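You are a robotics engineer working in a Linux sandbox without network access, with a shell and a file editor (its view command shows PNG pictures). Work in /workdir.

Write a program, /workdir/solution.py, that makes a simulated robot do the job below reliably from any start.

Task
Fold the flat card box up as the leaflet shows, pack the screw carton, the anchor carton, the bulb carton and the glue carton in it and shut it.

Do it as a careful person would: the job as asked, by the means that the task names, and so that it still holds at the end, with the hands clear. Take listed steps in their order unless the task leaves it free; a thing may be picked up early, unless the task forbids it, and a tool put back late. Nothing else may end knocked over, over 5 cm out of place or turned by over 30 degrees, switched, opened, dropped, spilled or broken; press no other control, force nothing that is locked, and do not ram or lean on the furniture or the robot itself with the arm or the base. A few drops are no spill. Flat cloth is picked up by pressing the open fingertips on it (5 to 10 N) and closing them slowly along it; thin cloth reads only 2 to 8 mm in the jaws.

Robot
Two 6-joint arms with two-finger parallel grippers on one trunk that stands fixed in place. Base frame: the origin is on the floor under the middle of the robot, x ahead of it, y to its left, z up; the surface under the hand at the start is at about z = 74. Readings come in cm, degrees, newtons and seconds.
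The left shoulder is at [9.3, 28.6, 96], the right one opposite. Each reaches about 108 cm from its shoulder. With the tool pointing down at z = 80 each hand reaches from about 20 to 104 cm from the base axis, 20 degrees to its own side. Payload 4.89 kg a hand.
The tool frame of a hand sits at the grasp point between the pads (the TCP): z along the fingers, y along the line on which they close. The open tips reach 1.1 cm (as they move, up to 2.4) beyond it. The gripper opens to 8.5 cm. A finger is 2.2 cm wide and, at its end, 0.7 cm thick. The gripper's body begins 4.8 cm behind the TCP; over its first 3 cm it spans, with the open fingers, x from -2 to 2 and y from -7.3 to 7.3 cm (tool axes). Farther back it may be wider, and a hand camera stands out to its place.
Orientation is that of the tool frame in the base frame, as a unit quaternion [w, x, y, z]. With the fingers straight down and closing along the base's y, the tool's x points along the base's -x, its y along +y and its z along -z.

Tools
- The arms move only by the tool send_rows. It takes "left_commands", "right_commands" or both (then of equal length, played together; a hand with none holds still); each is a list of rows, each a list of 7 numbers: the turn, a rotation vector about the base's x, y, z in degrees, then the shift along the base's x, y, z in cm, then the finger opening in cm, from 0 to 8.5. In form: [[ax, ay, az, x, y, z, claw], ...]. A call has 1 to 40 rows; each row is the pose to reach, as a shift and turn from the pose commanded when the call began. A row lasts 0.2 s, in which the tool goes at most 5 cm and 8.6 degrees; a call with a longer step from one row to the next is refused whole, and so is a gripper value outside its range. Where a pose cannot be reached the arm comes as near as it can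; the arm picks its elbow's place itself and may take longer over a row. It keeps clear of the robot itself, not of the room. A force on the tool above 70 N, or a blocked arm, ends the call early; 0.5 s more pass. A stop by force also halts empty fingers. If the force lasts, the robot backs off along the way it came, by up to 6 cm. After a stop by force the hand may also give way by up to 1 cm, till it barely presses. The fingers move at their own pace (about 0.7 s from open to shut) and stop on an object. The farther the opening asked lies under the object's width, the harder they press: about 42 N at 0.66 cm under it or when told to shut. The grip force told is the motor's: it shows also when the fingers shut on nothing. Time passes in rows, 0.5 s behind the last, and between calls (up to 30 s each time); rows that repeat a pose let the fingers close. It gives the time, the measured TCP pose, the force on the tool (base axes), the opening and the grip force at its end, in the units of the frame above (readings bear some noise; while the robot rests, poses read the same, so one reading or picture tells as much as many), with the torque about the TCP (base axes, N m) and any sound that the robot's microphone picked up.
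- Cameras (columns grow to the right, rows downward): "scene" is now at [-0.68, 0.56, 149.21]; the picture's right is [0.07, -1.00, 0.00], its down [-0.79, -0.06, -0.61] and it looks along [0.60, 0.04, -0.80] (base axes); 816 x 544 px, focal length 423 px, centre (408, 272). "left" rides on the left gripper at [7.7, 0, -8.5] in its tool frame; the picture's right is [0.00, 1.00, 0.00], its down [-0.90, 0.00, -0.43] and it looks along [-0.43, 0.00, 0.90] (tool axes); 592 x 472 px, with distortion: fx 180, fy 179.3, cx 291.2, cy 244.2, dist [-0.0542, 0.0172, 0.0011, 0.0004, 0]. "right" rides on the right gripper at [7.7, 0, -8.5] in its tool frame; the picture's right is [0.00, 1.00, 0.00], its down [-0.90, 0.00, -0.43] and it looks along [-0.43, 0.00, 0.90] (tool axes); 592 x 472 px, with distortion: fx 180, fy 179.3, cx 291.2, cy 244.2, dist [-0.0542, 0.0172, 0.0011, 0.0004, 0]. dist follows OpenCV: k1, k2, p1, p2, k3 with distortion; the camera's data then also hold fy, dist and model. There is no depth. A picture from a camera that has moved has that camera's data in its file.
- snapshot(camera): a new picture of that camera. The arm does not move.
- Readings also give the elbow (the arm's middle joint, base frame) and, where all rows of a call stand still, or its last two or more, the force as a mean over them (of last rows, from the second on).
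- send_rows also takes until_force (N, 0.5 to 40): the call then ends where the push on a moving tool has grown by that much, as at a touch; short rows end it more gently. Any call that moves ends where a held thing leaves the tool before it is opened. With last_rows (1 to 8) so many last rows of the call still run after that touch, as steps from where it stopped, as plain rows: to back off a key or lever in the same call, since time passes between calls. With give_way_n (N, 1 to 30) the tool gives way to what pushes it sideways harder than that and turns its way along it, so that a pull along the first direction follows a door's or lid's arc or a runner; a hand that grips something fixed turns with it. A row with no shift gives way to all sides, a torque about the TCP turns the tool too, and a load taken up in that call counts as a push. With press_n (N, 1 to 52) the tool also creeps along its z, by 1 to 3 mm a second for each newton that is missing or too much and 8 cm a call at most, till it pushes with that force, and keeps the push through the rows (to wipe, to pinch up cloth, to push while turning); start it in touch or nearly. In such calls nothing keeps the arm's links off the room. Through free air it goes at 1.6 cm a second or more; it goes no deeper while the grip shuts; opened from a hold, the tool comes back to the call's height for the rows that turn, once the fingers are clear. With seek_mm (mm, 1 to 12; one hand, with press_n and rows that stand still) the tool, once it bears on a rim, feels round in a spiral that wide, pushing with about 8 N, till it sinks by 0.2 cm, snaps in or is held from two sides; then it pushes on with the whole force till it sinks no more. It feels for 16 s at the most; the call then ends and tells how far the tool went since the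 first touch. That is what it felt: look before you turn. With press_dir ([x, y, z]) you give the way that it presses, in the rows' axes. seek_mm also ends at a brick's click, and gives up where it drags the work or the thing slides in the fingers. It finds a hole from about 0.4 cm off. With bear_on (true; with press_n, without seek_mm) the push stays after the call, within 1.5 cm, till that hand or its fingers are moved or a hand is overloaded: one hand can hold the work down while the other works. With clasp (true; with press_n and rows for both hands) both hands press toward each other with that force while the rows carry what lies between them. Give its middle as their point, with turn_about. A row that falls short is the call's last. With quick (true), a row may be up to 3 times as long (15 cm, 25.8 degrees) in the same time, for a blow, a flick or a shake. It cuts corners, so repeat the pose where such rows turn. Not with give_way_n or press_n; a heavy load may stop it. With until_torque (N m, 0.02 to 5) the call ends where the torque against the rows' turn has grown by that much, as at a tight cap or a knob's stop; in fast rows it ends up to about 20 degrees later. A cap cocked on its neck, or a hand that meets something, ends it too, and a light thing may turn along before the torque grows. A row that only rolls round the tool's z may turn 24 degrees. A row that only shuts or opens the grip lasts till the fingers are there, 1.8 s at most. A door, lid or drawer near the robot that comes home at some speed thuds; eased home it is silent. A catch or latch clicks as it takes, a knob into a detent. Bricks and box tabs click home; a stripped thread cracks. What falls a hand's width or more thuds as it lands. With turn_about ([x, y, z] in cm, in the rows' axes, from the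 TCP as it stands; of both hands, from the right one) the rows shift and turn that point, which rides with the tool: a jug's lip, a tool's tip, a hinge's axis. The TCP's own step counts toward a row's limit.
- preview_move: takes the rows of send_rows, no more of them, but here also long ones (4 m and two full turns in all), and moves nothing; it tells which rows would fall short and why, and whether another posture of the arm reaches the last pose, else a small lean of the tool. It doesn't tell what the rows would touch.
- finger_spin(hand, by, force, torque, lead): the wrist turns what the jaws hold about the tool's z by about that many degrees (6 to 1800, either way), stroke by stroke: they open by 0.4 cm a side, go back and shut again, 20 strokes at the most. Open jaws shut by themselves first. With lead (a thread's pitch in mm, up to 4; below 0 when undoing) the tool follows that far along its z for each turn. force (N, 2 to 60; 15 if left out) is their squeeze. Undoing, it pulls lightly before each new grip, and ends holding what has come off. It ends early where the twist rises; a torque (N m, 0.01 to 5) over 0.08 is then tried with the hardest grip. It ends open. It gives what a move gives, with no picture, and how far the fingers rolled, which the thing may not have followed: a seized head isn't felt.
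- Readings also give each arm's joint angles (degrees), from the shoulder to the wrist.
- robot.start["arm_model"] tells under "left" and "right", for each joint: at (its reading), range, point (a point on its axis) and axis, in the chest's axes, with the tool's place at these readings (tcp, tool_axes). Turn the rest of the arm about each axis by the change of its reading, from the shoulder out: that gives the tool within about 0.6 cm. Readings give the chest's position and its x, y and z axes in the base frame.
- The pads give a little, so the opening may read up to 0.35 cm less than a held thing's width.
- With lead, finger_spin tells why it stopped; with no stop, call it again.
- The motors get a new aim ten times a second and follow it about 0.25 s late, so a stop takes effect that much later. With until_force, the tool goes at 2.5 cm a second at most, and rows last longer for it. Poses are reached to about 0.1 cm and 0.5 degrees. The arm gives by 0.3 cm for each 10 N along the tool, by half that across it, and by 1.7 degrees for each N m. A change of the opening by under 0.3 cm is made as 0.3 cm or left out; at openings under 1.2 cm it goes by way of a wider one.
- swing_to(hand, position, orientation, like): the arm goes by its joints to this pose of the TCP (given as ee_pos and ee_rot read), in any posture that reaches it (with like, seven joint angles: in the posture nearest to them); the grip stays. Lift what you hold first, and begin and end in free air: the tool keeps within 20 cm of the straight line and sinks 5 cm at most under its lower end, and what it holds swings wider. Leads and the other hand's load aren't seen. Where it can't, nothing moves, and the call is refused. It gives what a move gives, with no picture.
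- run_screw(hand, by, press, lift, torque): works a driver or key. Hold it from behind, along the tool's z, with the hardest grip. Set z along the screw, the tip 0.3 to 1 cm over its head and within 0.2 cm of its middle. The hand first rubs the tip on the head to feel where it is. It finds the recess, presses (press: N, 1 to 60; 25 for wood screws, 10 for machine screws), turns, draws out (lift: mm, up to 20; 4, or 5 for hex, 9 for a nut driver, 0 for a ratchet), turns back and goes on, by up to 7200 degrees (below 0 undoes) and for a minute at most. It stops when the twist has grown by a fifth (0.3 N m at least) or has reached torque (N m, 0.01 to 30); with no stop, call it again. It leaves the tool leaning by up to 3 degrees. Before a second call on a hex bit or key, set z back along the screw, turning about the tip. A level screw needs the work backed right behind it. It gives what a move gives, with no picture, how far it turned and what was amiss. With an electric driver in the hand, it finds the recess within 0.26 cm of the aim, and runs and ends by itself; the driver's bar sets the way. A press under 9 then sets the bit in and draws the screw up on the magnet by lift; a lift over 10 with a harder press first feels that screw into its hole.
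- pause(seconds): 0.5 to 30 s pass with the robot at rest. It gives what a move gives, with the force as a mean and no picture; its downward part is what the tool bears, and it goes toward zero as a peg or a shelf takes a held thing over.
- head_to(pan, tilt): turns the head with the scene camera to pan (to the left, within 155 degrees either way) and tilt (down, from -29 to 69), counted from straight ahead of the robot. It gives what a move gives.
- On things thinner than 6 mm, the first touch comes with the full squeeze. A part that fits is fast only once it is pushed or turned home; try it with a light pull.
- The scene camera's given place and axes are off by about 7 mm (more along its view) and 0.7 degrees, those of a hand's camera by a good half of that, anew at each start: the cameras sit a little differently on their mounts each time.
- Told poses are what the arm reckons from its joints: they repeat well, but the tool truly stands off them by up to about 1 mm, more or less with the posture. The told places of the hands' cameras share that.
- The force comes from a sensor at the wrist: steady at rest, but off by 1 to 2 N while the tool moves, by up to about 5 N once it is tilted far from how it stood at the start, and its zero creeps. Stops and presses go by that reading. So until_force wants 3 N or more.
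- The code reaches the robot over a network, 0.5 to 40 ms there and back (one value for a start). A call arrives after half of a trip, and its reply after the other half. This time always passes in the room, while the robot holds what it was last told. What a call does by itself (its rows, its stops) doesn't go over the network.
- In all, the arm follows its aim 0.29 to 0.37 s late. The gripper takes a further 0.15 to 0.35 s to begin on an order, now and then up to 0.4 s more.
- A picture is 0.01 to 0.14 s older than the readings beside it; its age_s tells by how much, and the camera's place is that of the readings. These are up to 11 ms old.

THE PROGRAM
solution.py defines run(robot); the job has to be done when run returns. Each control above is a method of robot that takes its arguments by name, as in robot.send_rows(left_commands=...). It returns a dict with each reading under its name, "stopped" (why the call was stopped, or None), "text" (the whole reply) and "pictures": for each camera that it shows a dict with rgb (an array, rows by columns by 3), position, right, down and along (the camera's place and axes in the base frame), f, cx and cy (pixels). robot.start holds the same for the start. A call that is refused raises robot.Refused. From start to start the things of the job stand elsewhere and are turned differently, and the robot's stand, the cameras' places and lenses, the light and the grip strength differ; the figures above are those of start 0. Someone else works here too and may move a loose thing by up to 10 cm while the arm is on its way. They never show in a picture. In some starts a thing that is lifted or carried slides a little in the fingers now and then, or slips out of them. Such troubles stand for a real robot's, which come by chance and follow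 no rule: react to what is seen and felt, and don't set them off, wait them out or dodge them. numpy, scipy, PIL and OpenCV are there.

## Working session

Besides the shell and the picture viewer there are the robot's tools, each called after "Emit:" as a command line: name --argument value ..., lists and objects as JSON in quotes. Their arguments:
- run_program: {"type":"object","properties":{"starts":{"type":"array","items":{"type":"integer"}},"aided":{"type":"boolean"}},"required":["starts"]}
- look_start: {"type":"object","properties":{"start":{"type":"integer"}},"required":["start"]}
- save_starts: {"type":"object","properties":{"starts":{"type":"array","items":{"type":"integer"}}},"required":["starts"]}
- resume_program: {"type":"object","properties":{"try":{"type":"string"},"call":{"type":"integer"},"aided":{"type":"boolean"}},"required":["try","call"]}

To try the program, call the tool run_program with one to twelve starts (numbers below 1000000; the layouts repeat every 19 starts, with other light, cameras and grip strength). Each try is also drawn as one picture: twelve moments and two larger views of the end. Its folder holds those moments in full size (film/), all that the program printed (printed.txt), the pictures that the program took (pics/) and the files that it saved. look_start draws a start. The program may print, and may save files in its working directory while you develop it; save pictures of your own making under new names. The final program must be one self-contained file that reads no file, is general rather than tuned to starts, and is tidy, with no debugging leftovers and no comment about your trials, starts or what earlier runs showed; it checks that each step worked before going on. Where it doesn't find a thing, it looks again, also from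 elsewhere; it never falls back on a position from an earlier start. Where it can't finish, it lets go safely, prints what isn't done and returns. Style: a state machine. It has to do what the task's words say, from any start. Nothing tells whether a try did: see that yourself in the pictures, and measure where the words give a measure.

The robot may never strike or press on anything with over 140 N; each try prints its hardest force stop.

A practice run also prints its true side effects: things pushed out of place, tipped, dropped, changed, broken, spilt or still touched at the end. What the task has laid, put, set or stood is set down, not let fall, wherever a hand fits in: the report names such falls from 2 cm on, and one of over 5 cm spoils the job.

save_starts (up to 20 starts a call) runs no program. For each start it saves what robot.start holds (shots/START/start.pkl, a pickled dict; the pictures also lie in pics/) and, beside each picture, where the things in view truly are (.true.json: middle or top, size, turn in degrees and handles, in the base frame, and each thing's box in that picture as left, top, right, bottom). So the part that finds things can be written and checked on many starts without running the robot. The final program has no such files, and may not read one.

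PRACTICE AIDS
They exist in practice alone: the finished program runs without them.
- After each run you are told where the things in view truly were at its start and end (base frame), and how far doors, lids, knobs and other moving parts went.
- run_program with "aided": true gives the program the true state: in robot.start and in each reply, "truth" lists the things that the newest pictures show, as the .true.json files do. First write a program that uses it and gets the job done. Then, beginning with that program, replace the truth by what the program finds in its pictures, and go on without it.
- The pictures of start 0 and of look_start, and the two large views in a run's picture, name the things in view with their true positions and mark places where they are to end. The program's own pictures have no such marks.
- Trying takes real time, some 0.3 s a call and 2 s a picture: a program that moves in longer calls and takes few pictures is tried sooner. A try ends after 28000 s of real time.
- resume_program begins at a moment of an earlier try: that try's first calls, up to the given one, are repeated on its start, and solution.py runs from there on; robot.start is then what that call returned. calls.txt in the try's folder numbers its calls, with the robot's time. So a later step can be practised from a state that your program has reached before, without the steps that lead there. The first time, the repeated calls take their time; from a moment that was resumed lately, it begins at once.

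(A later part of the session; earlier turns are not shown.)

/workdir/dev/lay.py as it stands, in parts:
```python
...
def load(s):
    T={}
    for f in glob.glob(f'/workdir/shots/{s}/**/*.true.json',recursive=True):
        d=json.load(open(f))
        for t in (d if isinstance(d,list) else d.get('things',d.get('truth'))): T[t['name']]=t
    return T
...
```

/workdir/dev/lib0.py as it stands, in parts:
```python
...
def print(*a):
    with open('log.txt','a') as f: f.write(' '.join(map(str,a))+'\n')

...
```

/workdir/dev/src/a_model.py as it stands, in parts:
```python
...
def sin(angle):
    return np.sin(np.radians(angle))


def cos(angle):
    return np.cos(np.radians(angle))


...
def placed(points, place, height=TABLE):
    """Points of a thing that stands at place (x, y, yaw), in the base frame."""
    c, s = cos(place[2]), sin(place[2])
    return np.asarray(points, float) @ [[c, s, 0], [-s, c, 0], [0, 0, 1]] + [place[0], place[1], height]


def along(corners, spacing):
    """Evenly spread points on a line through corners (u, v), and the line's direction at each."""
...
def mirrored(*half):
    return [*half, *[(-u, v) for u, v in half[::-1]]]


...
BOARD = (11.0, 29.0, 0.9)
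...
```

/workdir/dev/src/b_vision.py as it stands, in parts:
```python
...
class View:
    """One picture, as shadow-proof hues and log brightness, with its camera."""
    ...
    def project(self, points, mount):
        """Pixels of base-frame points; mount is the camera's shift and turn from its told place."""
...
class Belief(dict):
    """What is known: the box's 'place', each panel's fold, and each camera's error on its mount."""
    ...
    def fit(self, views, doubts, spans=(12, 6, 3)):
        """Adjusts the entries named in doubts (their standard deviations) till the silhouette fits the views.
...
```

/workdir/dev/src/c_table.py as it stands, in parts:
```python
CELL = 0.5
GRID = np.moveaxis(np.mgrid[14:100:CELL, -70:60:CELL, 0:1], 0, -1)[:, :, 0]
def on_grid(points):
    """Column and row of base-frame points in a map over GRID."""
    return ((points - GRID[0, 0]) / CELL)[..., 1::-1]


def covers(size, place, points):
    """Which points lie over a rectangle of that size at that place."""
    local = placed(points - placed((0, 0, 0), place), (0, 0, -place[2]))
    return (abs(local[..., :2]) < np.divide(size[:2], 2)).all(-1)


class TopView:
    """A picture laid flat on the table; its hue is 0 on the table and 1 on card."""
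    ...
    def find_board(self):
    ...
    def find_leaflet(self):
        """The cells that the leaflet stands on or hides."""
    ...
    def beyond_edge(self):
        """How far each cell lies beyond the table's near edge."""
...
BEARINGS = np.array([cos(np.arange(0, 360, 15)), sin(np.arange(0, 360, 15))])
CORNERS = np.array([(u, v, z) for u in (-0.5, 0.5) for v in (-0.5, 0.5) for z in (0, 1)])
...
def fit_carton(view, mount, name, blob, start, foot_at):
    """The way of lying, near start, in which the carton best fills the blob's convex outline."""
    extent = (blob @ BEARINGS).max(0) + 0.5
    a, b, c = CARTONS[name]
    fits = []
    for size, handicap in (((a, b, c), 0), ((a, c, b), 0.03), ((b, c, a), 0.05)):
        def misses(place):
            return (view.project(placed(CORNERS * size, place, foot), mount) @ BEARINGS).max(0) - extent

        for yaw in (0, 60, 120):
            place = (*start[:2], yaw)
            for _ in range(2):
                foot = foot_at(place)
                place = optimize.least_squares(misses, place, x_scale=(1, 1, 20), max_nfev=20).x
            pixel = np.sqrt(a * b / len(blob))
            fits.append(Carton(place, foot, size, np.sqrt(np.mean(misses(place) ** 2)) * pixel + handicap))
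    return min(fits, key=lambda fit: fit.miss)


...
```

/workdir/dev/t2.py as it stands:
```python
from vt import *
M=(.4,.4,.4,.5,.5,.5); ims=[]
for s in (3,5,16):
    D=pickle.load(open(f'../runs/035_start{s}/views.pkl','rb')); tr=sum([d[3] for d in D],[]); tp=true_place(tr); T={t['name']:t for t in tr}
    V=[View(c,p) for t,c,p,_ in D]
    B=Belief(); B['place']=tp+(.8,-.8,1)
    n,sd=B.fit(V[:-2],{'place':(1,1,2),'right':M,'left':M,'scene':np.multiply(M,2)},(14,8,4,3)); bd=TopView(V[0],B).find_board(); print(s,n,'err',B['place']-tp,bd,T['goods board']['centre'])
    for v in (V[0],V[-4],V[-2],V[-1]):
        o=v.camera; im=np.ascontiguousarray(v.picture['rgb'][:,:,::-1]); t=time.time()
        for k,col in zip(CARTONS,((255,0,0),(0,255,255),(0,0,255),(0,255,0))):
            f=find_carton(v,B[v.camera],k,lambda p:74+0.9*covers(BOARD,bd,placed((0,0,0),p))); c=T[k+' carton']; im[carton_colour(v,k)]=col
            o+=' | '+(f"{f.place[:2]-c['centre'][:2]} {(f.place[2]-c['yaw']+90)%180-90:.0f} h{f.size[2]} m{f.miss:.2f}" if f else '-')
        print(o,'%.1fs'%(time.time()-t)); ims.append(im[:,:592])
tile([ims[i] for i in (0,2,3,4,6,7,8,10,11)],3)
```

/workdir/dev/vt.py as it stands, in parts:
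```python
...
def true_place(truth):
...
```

View /workdir/dev/m.png

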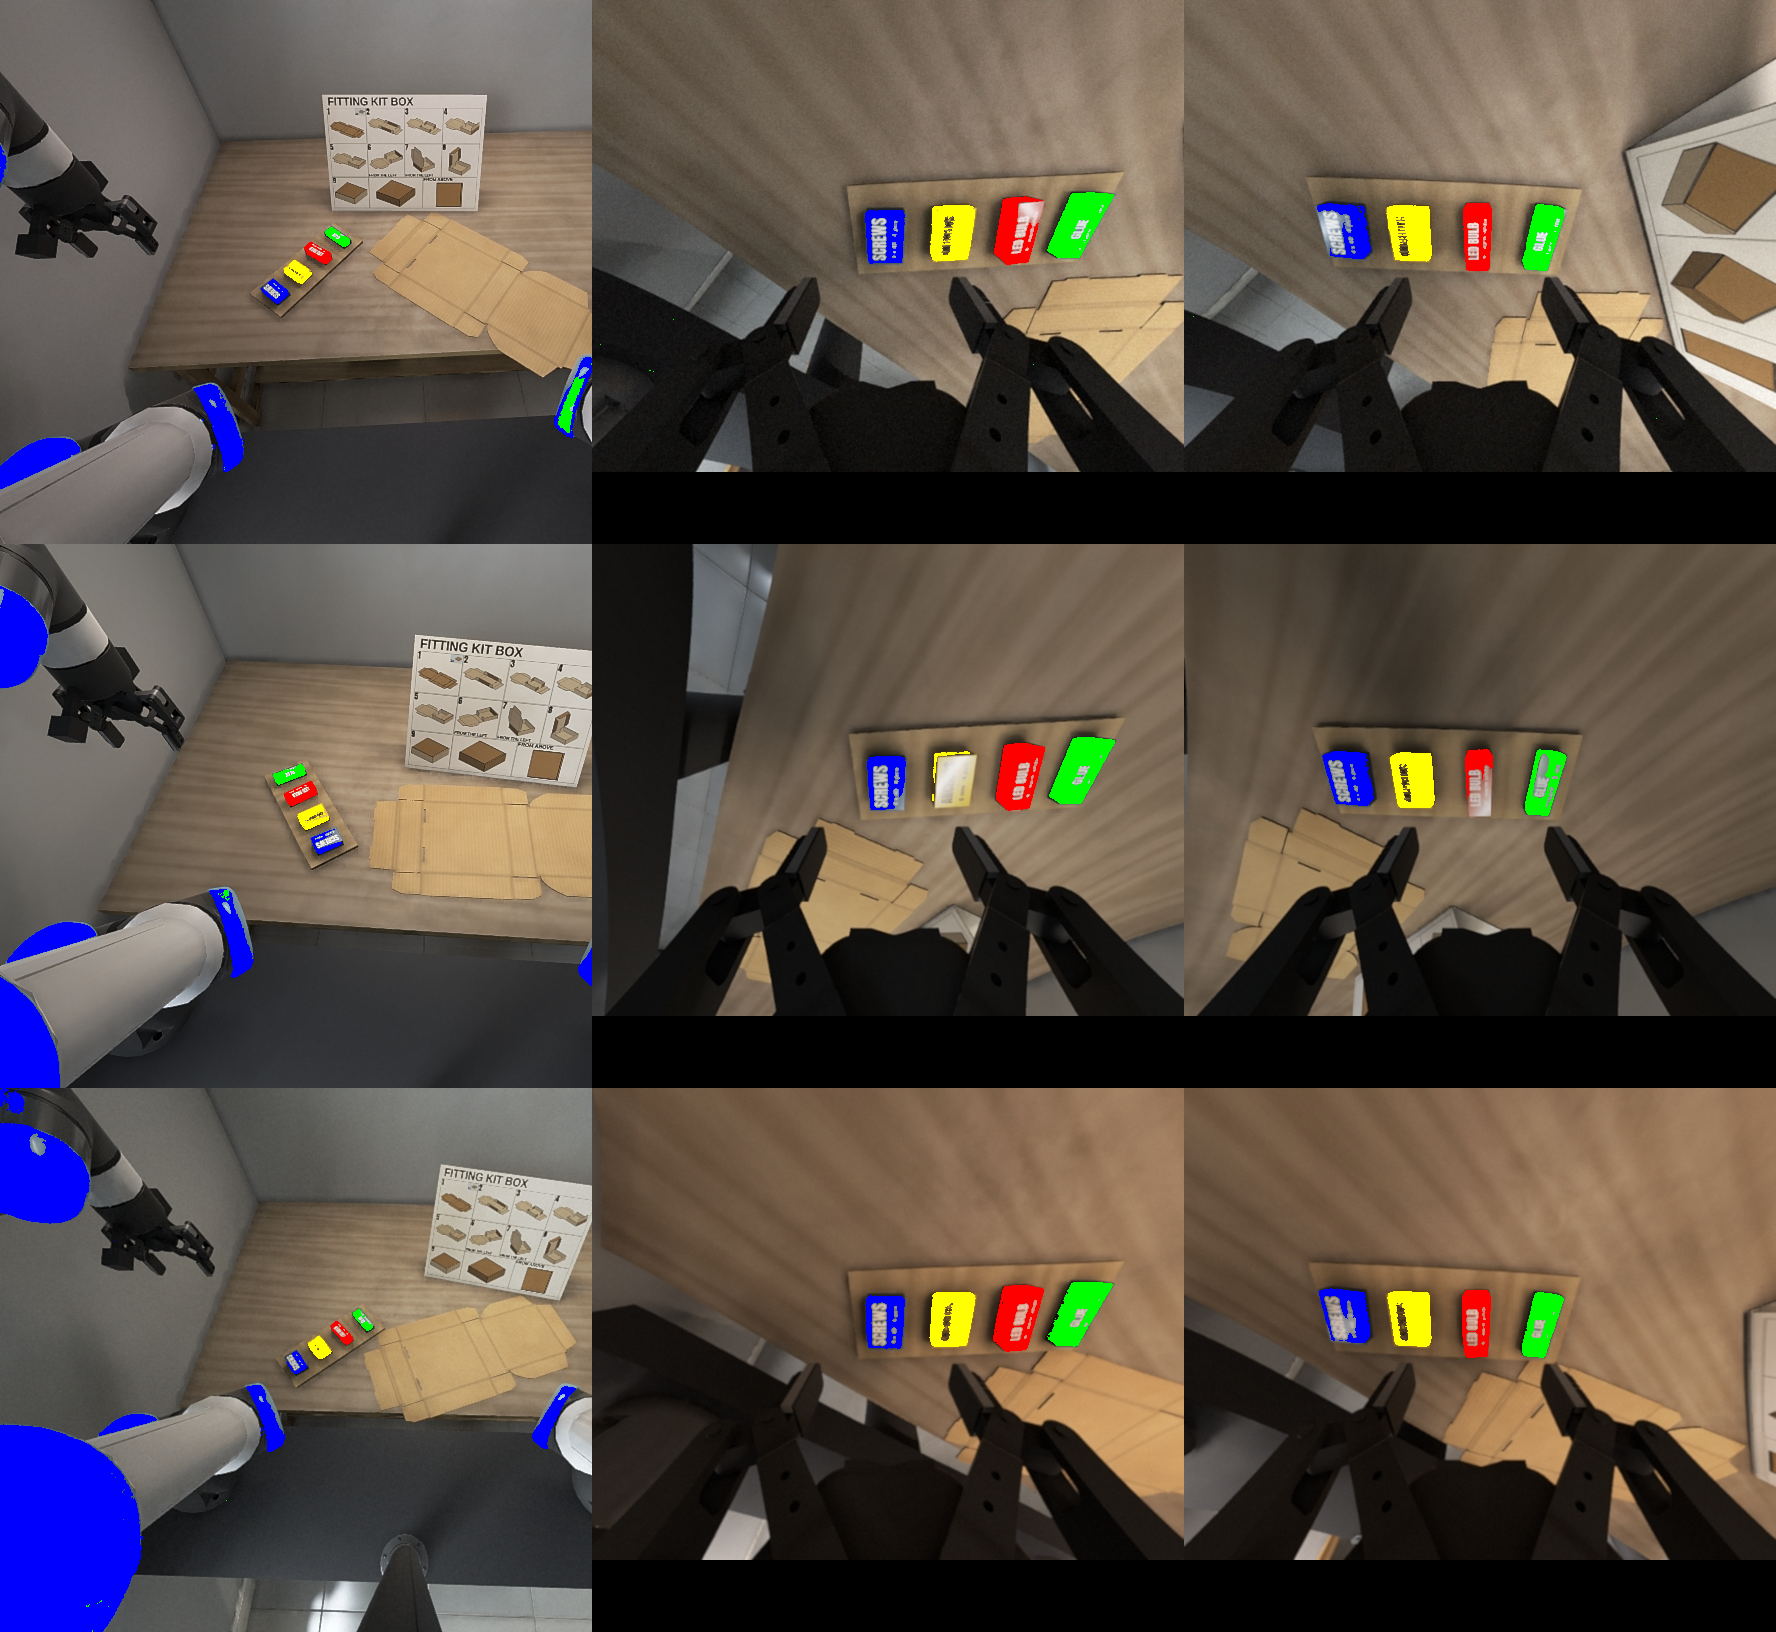

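```bash
cd /workdir/dev; python - <<'E'
s=open('src/c_table.py').read()
s=s.replace("""            return (view.project(placed(CORNERS * size, place, foot), mount) @ BEARINGS).max(0) - extent
""","""            miss = (view.project(placed(CORNERS * size, place, foot), mount) @ BEARINGS).max(0) - extent
            return miss - np.clip(miss.mean(), -2, 0.7)     # colour bleeds past an edge
""").replace("0.03), ((b, c, a), 0.05)","0.05), ((b, c, a), 0.08)")
s+='''# What a stage needs, in the box frame: points (u, v) with their distance from other things,
# points with table under them, and where each hand's wrist gets nearest to its shoulder.
Needs = namedtuple('Needs', 'free borne wrists')
SHOULDERS = {'left': (6, 42), 'right': (6, -42)}
NEAREST_WRIST = 29
OUTLINE = along(mirrored((8.7, 20.7), (14.3, 15), (14.3, -15), (13, -31), (7, -37.3)) + [(8.7, 20.7)], 2.5)[0][:, :2]
FLAT_BLANK = Needs(
    free=[(OUTLINE, 0.5), ([(15.5, -3)], 2.5), ([(14.2, -26)], 2.5), ([(0, 21.5)], 3), ([(0, -39)], 3)],
    borne=[(-13, 9), (-13, -9), (-11, -33)],
    wrists=[('right', (-15, -3)), ('right', (-13.6, -10.3)), ('right', (0, -38)), ('left', (0, 31)),
            ('left', (-13.6, 10.3))])
NEAR_WING = Needs(
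    free=[(along([(9.3, 10), (9.3, -33), (7, -37.3)], 2.5)[0][:, :2], 1.5), ([(-9, 10), (0, 10), (9, 10)], 5)],
    borne=[(-10, 9), (-15, -26)],
    wrists=[('right', (-13.7, -25))])


class Room:
    """What stands on the table and where it ends: tells where the box can be worked on."""

    def __init__(self, top):
        self.board = top.find_board()
        taken = top.find_leaflet() | covers(BOARD, self.board, GRID)
        self.clearance = (ndimage.distance_transform_edt(~taken) - ndimage.distance_transform_edt(taken)) * CELL
        self.support = top.beyond_edge()

    @staticmethod
    def spread(points, places):
        """Box-frame points (u, v) for the box at each of many places: places by points by (x, y, z)."""
        x, y, yaw = np.reshape(places, (-1, 3)).T[..., None]
        u, v = np.transpose(points)
        return np.stack([x + u * cos(yaw) - v * sin(yaw), y + u * sin(yaw) + v * cos(yaw), 0 * x * u], -1)

    def least(self, field, points, places):
        cells = on_grid(self.spread(points, places))
        return ndimage.map_coordinates(field, [cells[..., 1], cells[..., 0]], order=1, mode='nearest').min(1)

    def margins(self, needs, places):
        return np.array(
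            [self.least(self.clearance, points, places) - distance for points, distance in needs.free]
            + [self.least(self.support, needs.borne, places)]
            + [np.linalg.norm(self.spread([point], places)[:, 0, :2] - SHOULDERS[hand], axis=1) - NEAREST_WRIST
               for hand, point in needs.wrists])

    def best_place(self, needs):
        """The place that meets the needs best and is nearest to lying square between the two arms."""
        places = np.mgrid[36:60:0.5, -28:1:1.0, -24:25:2].reshape(3, -1).T
        awkward = (((places - (50, -7, 0)) / (40, 40, 60)) ** 2).sum(1)
        return places[(np.exp(-self.margins(needs, places)).sum(0) + awkward).argmin()]

    def way(self, needs, start, goal):
        """Places from start to goal, bowed so as to keep the box off the other things."""
        share = np.linspace(0, 1, 9)[1:, None]
        ways = [start + (goal - start) * share + np.sin(np.pi * share) * (x, y, 0)
                for x in (0, -1.5, -3, -5) for y in (0, -1.5, -3, -5)]
        return max(ways, key=lambda way: np.minimum(self.least(self.clearance, needs.free[0][0], way), 1.5).sum())


'''
open('src/c_table.py','w').write(s)
E
cat > t1.py <<'E'
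from vt import *
from lay import load
ims=[]
for s in range(19):
    try: D=pickle.load(open(f'../runs/035_start{s}/views.pkl','rb')); p=D[0][2]
    except: p=pickle.load(open(f'../shots/{s}/start.pkl','rb'))['pictures']['scene']
    T=load(s); tp=true_place(T.values()); v=View('scene',p); B=Belief(); B['place']=tp; B.fit([v],{'scene':(.8,.8,.8,1,1,1)},(16,12,6,3))
    R=Room(TopView(v,B)); g=R.best_place(FLAT_BLANK); g2=R.best_place(NEAR_WING); w=R.way(FLAT_BLANK,tp,g)
    print(s,tp.round(),g,R.margins(FLAT_BLANK,g).ravel().clip(-9,9).round(1),'way',R.least(R.clearance,OUTLINE,np.r_[[tp],w])[:4].round(1),'| wing',R.margins(NEAR_WING,g).min().round(1),g2,R.margins(NEAR_WING,g2).min().round(1))
E
python t1.py | sed 's/  */ /g'; python t2.py | grep -v '\- | - | -'
```

```text
0 [48. -5. 5.] [48. -9. -4.] [6.3 3.7 4.1 6.1 9. 3.7 9. 7.4 9. 9. 9. ] way [3.4 3.9 4.5 4.9] | wing -0.9 [51.5 -5. 0. ] 4.7
1 [ 46. -16. -19.] [ 45.5 -16. 8. ] [3.7 1.6 3.9 2.8 9. 5. 3.7 1.8 9. 9. 9. ] way [-1.1 1.9 4. 5.6] | wing 0.4 [ 48. -10. 10.] 4.0
2 [ 48. -13. -17.] [ 44.5 -10. -2. ] [5.2 4.4 5.6 3.6 9. 9. 8.7 4.1 8.7 9. 9. ] way [2.6 3.5 4.6 5.4] | wing -3.9 [50.5 -5. -2. ] 3.4
3 [ 55. -14. -39.] [ 50. -14. 0.] [4.9 7. 9. 7.1 9. 5.5 9. 6.2 9. 9. 9. ] way [-0. 1.8 3.4 5.2] | wing 1.4 [ 52. -11. 4.] 4.8
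4 [ 48. -18. -9.] [45. -8. -2.] [5.9 4.6 9. 8.9 9. 6.3 9. 5.8 8.9 9. 9. ] way [2. 2.4 2.7 3.2] | wing -2.8 [49. -6. 8.] 4.9
5 [ 44. -10. 1.] [ 42. -11. -8.] [2.8 1.6 4.8 2.6 9. 5.2 7.6 2. 2.4 9. 9. ] way [1.9 2.4 3. 3. ] | wing -8.4 [ 43. -27. 14.] 2.9
6 [ 42. -18. -13.] [ 40. -10. -4.] [2.9 1.7 3.1 1.5 9. 5.5 6.5 1. 2.9 9. 9. ] way [0.9 1.7 2.3 2.8] | wing -8.8 [ 40.5 -28. 16. ] 2.2
7 [ 40. -16. -0.] [ 44.5 -15. -14. ] [2.3 0.7 7.6 1.3 9. 5.1 7.2 1.5 1.9 9. 9. ] way [4.2 4.1 4.2 4.1] | wing -8.9 [ 43. -27. 14.] 3.2
8 [ 48. -18. -26.] [ 49.5 -17. 0. ] [4. 5.6 5.9 5.1 9. 5.1 7. 4.3 9. 9. 9. ] way [7.2 6.9 6.7 6.2] | wing 0.8 [ 53.5 -13. 0. ] 5.0
9 [ 46. -11. 22.] [ 46.5 -15. 6. ] [6.1 3.3 9. 3.6 9. 9. 5.3 3. 9. 9. 9. ] way [1.7 2.2 2.8 3.4] | wing 0.5 [49. -8. 8.] 4.6
10 [ 46. -19. -5.] [ 45. -11. -2.] [5.9 4.1 7.9 3.4 9. 9. 8.2 3.8 9. 9. 9. ] way [5.2 5.4 5.5 5.8] | wing -3.7 [50.5 -4. -2. ] 3.8
11 [ 46. -15. 3.] [ 44. -11. 0.] [4.5 3.5 9. 3.9 9. 9. 7.2 3. 9. 9. 9. ] way [3.7 3.8 4. 4.2] | wing -4.0 [48. -8. 10.] 4.6
12 [ 50. -10. -9.] [ 49.5 -15. 2. ] [5.2 4.8 9. 4.6 9. 4.7 8. 5.3 9. 9. 9. ] way [1.7 2.3 2.7 3.2] | wing 1.7 [52. -9. 4.] 5.8
13 [ 44. -19. 23.] [ 45. -12. 8.] [3.3 4.2 8. 7.4 9. 5.6 6. 3.4 9. 9. 9. ] way [3.1 3.2 3.4 3.6] | wing 0.1 [ 51. -10. 2.] 3.7
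14 [ 57. -14. 3.] [ 50.5 -12. 0. ] [5.6 7.1 8.3 5.7 9. 5.5 9. 7.6 9. 9. 9. ] way [0.7 1.5 2.4 3.3] | wing 2.2 [52.5 -8. 2. ] 5.7
15 [ 44. -16. 9.] [ 43. -11. -2.] [2.7 3.1 9. 3.3 9. 8. 7. 2.3 7.3 9. 9. ] way [5.4 5. 4.7 4.4] | wing -5.6 [45.5 -8. 14. ] 3.7
16 [38. -9. 20.] [ 45.5 -17. -16. ] [2.9 0.7 4.7 2.1 9. 5.1 6.7 1.2 2.2 9. 9. ] way [-0.2 1.5 3.1 4.3] | wing -9.0 [ 40.5 -28. 16. ] 2.4
17 [ 53. -17. -5.] [50.5 -9. 0. ] [5.4 9. 9. 7.4 9. 6. 9. 9. 9. 9. 9. ] way [10.2 9.6 9.1 8.6] | wing 2.8 [52. -7. 2.] 5.5
18 [ 48. -14. -28.] [ 47. -11. 4.] [5.5 7.2 8.1 4.5 9. 7. 8.6 5.4 9. 9. 9. ] way [7.6 7.4 7.6 7.7] | wing 0.5 [51.5 -6. 2. ] 5.3
3 1582 err [ 0.07 -0.09 -0.03] [57.5 21.5 50. ] [57.0, 21.9, 74.4]
scene | [ 0.09 -0.14] 2 h2.0 m0.28 | [ 0.07 -0.2 ] 1 h2.0 m0.12 | [ 0.11 -0.15] 3 h2.6 m0.09 | [ 0.14 -0.08] 0 h1.8 m0.22 0.5s
left | [-0.03 -0.11] 1 h2.0 m0.18 | [ 0.02 -0.14] 1 h2.0 m0.09 | [-0.   -0.14] 4 h2.6 m0.12 | [ 0.12 -0.27] 2 h1.8 m0.08 0.2s
left | [-0.08 -0.09] -1 h2.0 m0.21 | [ 0.02 -0.04] 1 h2.0 m0.09 | [ 0.05 -0.09] 0 h2.6 m0.07 | [-0.05 -0.19] 1 h1.8 m0.11 0.3s
5 1651 err [-0.    0.06 -0.06] [ 48.5  26.  124. ] [48.3, 26.0, 74.4]
scene | [-0.93 -0.09] -9 h4.0 m0.83 | [0.03 0.07] -1 h2.0 m0.21 | [0.26 0.16] -1 h2.6 m0.11 | [0.27 0.2 ] 1 h1.8 m0.17 0.4s
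left | [-0.21  0.04] -4 h2.0 m0.43 | - | [0.09 0.1 ] 1 h2.6 m0.04 | [0.11 0.03] 3 h1.8 m0.10 0.3s
left | [-0.02 -0.13] -2 h2.0 m0.20 | [-0.03 -0.02] 0 h2.0 m0.07 | [-1.98  2.21] -3 h7.0 m1.19 | [0.09 0.06] 1 h1.8 m0.13 0.3s
16 1465 err [ 0.02  0.07 -0.14] [42.  21.5 42. ] [41.5, 21.8, 74.4]
scene | [-1.09 -1.02] -62 h6.0 m0.42 | [0.1  0.17] 1 h2.0 m0.19 | [0.02 0.04] -0 h2.6 m0.14 | [0.14 0.24] 1 h1.8 m0.34 0.5s
left | [-0.08 -0.07] -0 h2.0 m0.22 | [-0.01 -0.04] 0 h2.0 m0.10 | [-0.08 -0.1 ] -0 h2.6 m0.05 | [-0.05 -0.17] 3 h1.8 m0.15 0.3s
left | [-0.17 -0.04] -3 h2.0 m0.26 | [-0.01 -0.02] 0 h2.0 m0.11 | [-0.12 -0.09] 0 h2.6 m0.08 | [-0.08 -0.13] 0 h1.8 m0.14 0.3s
```

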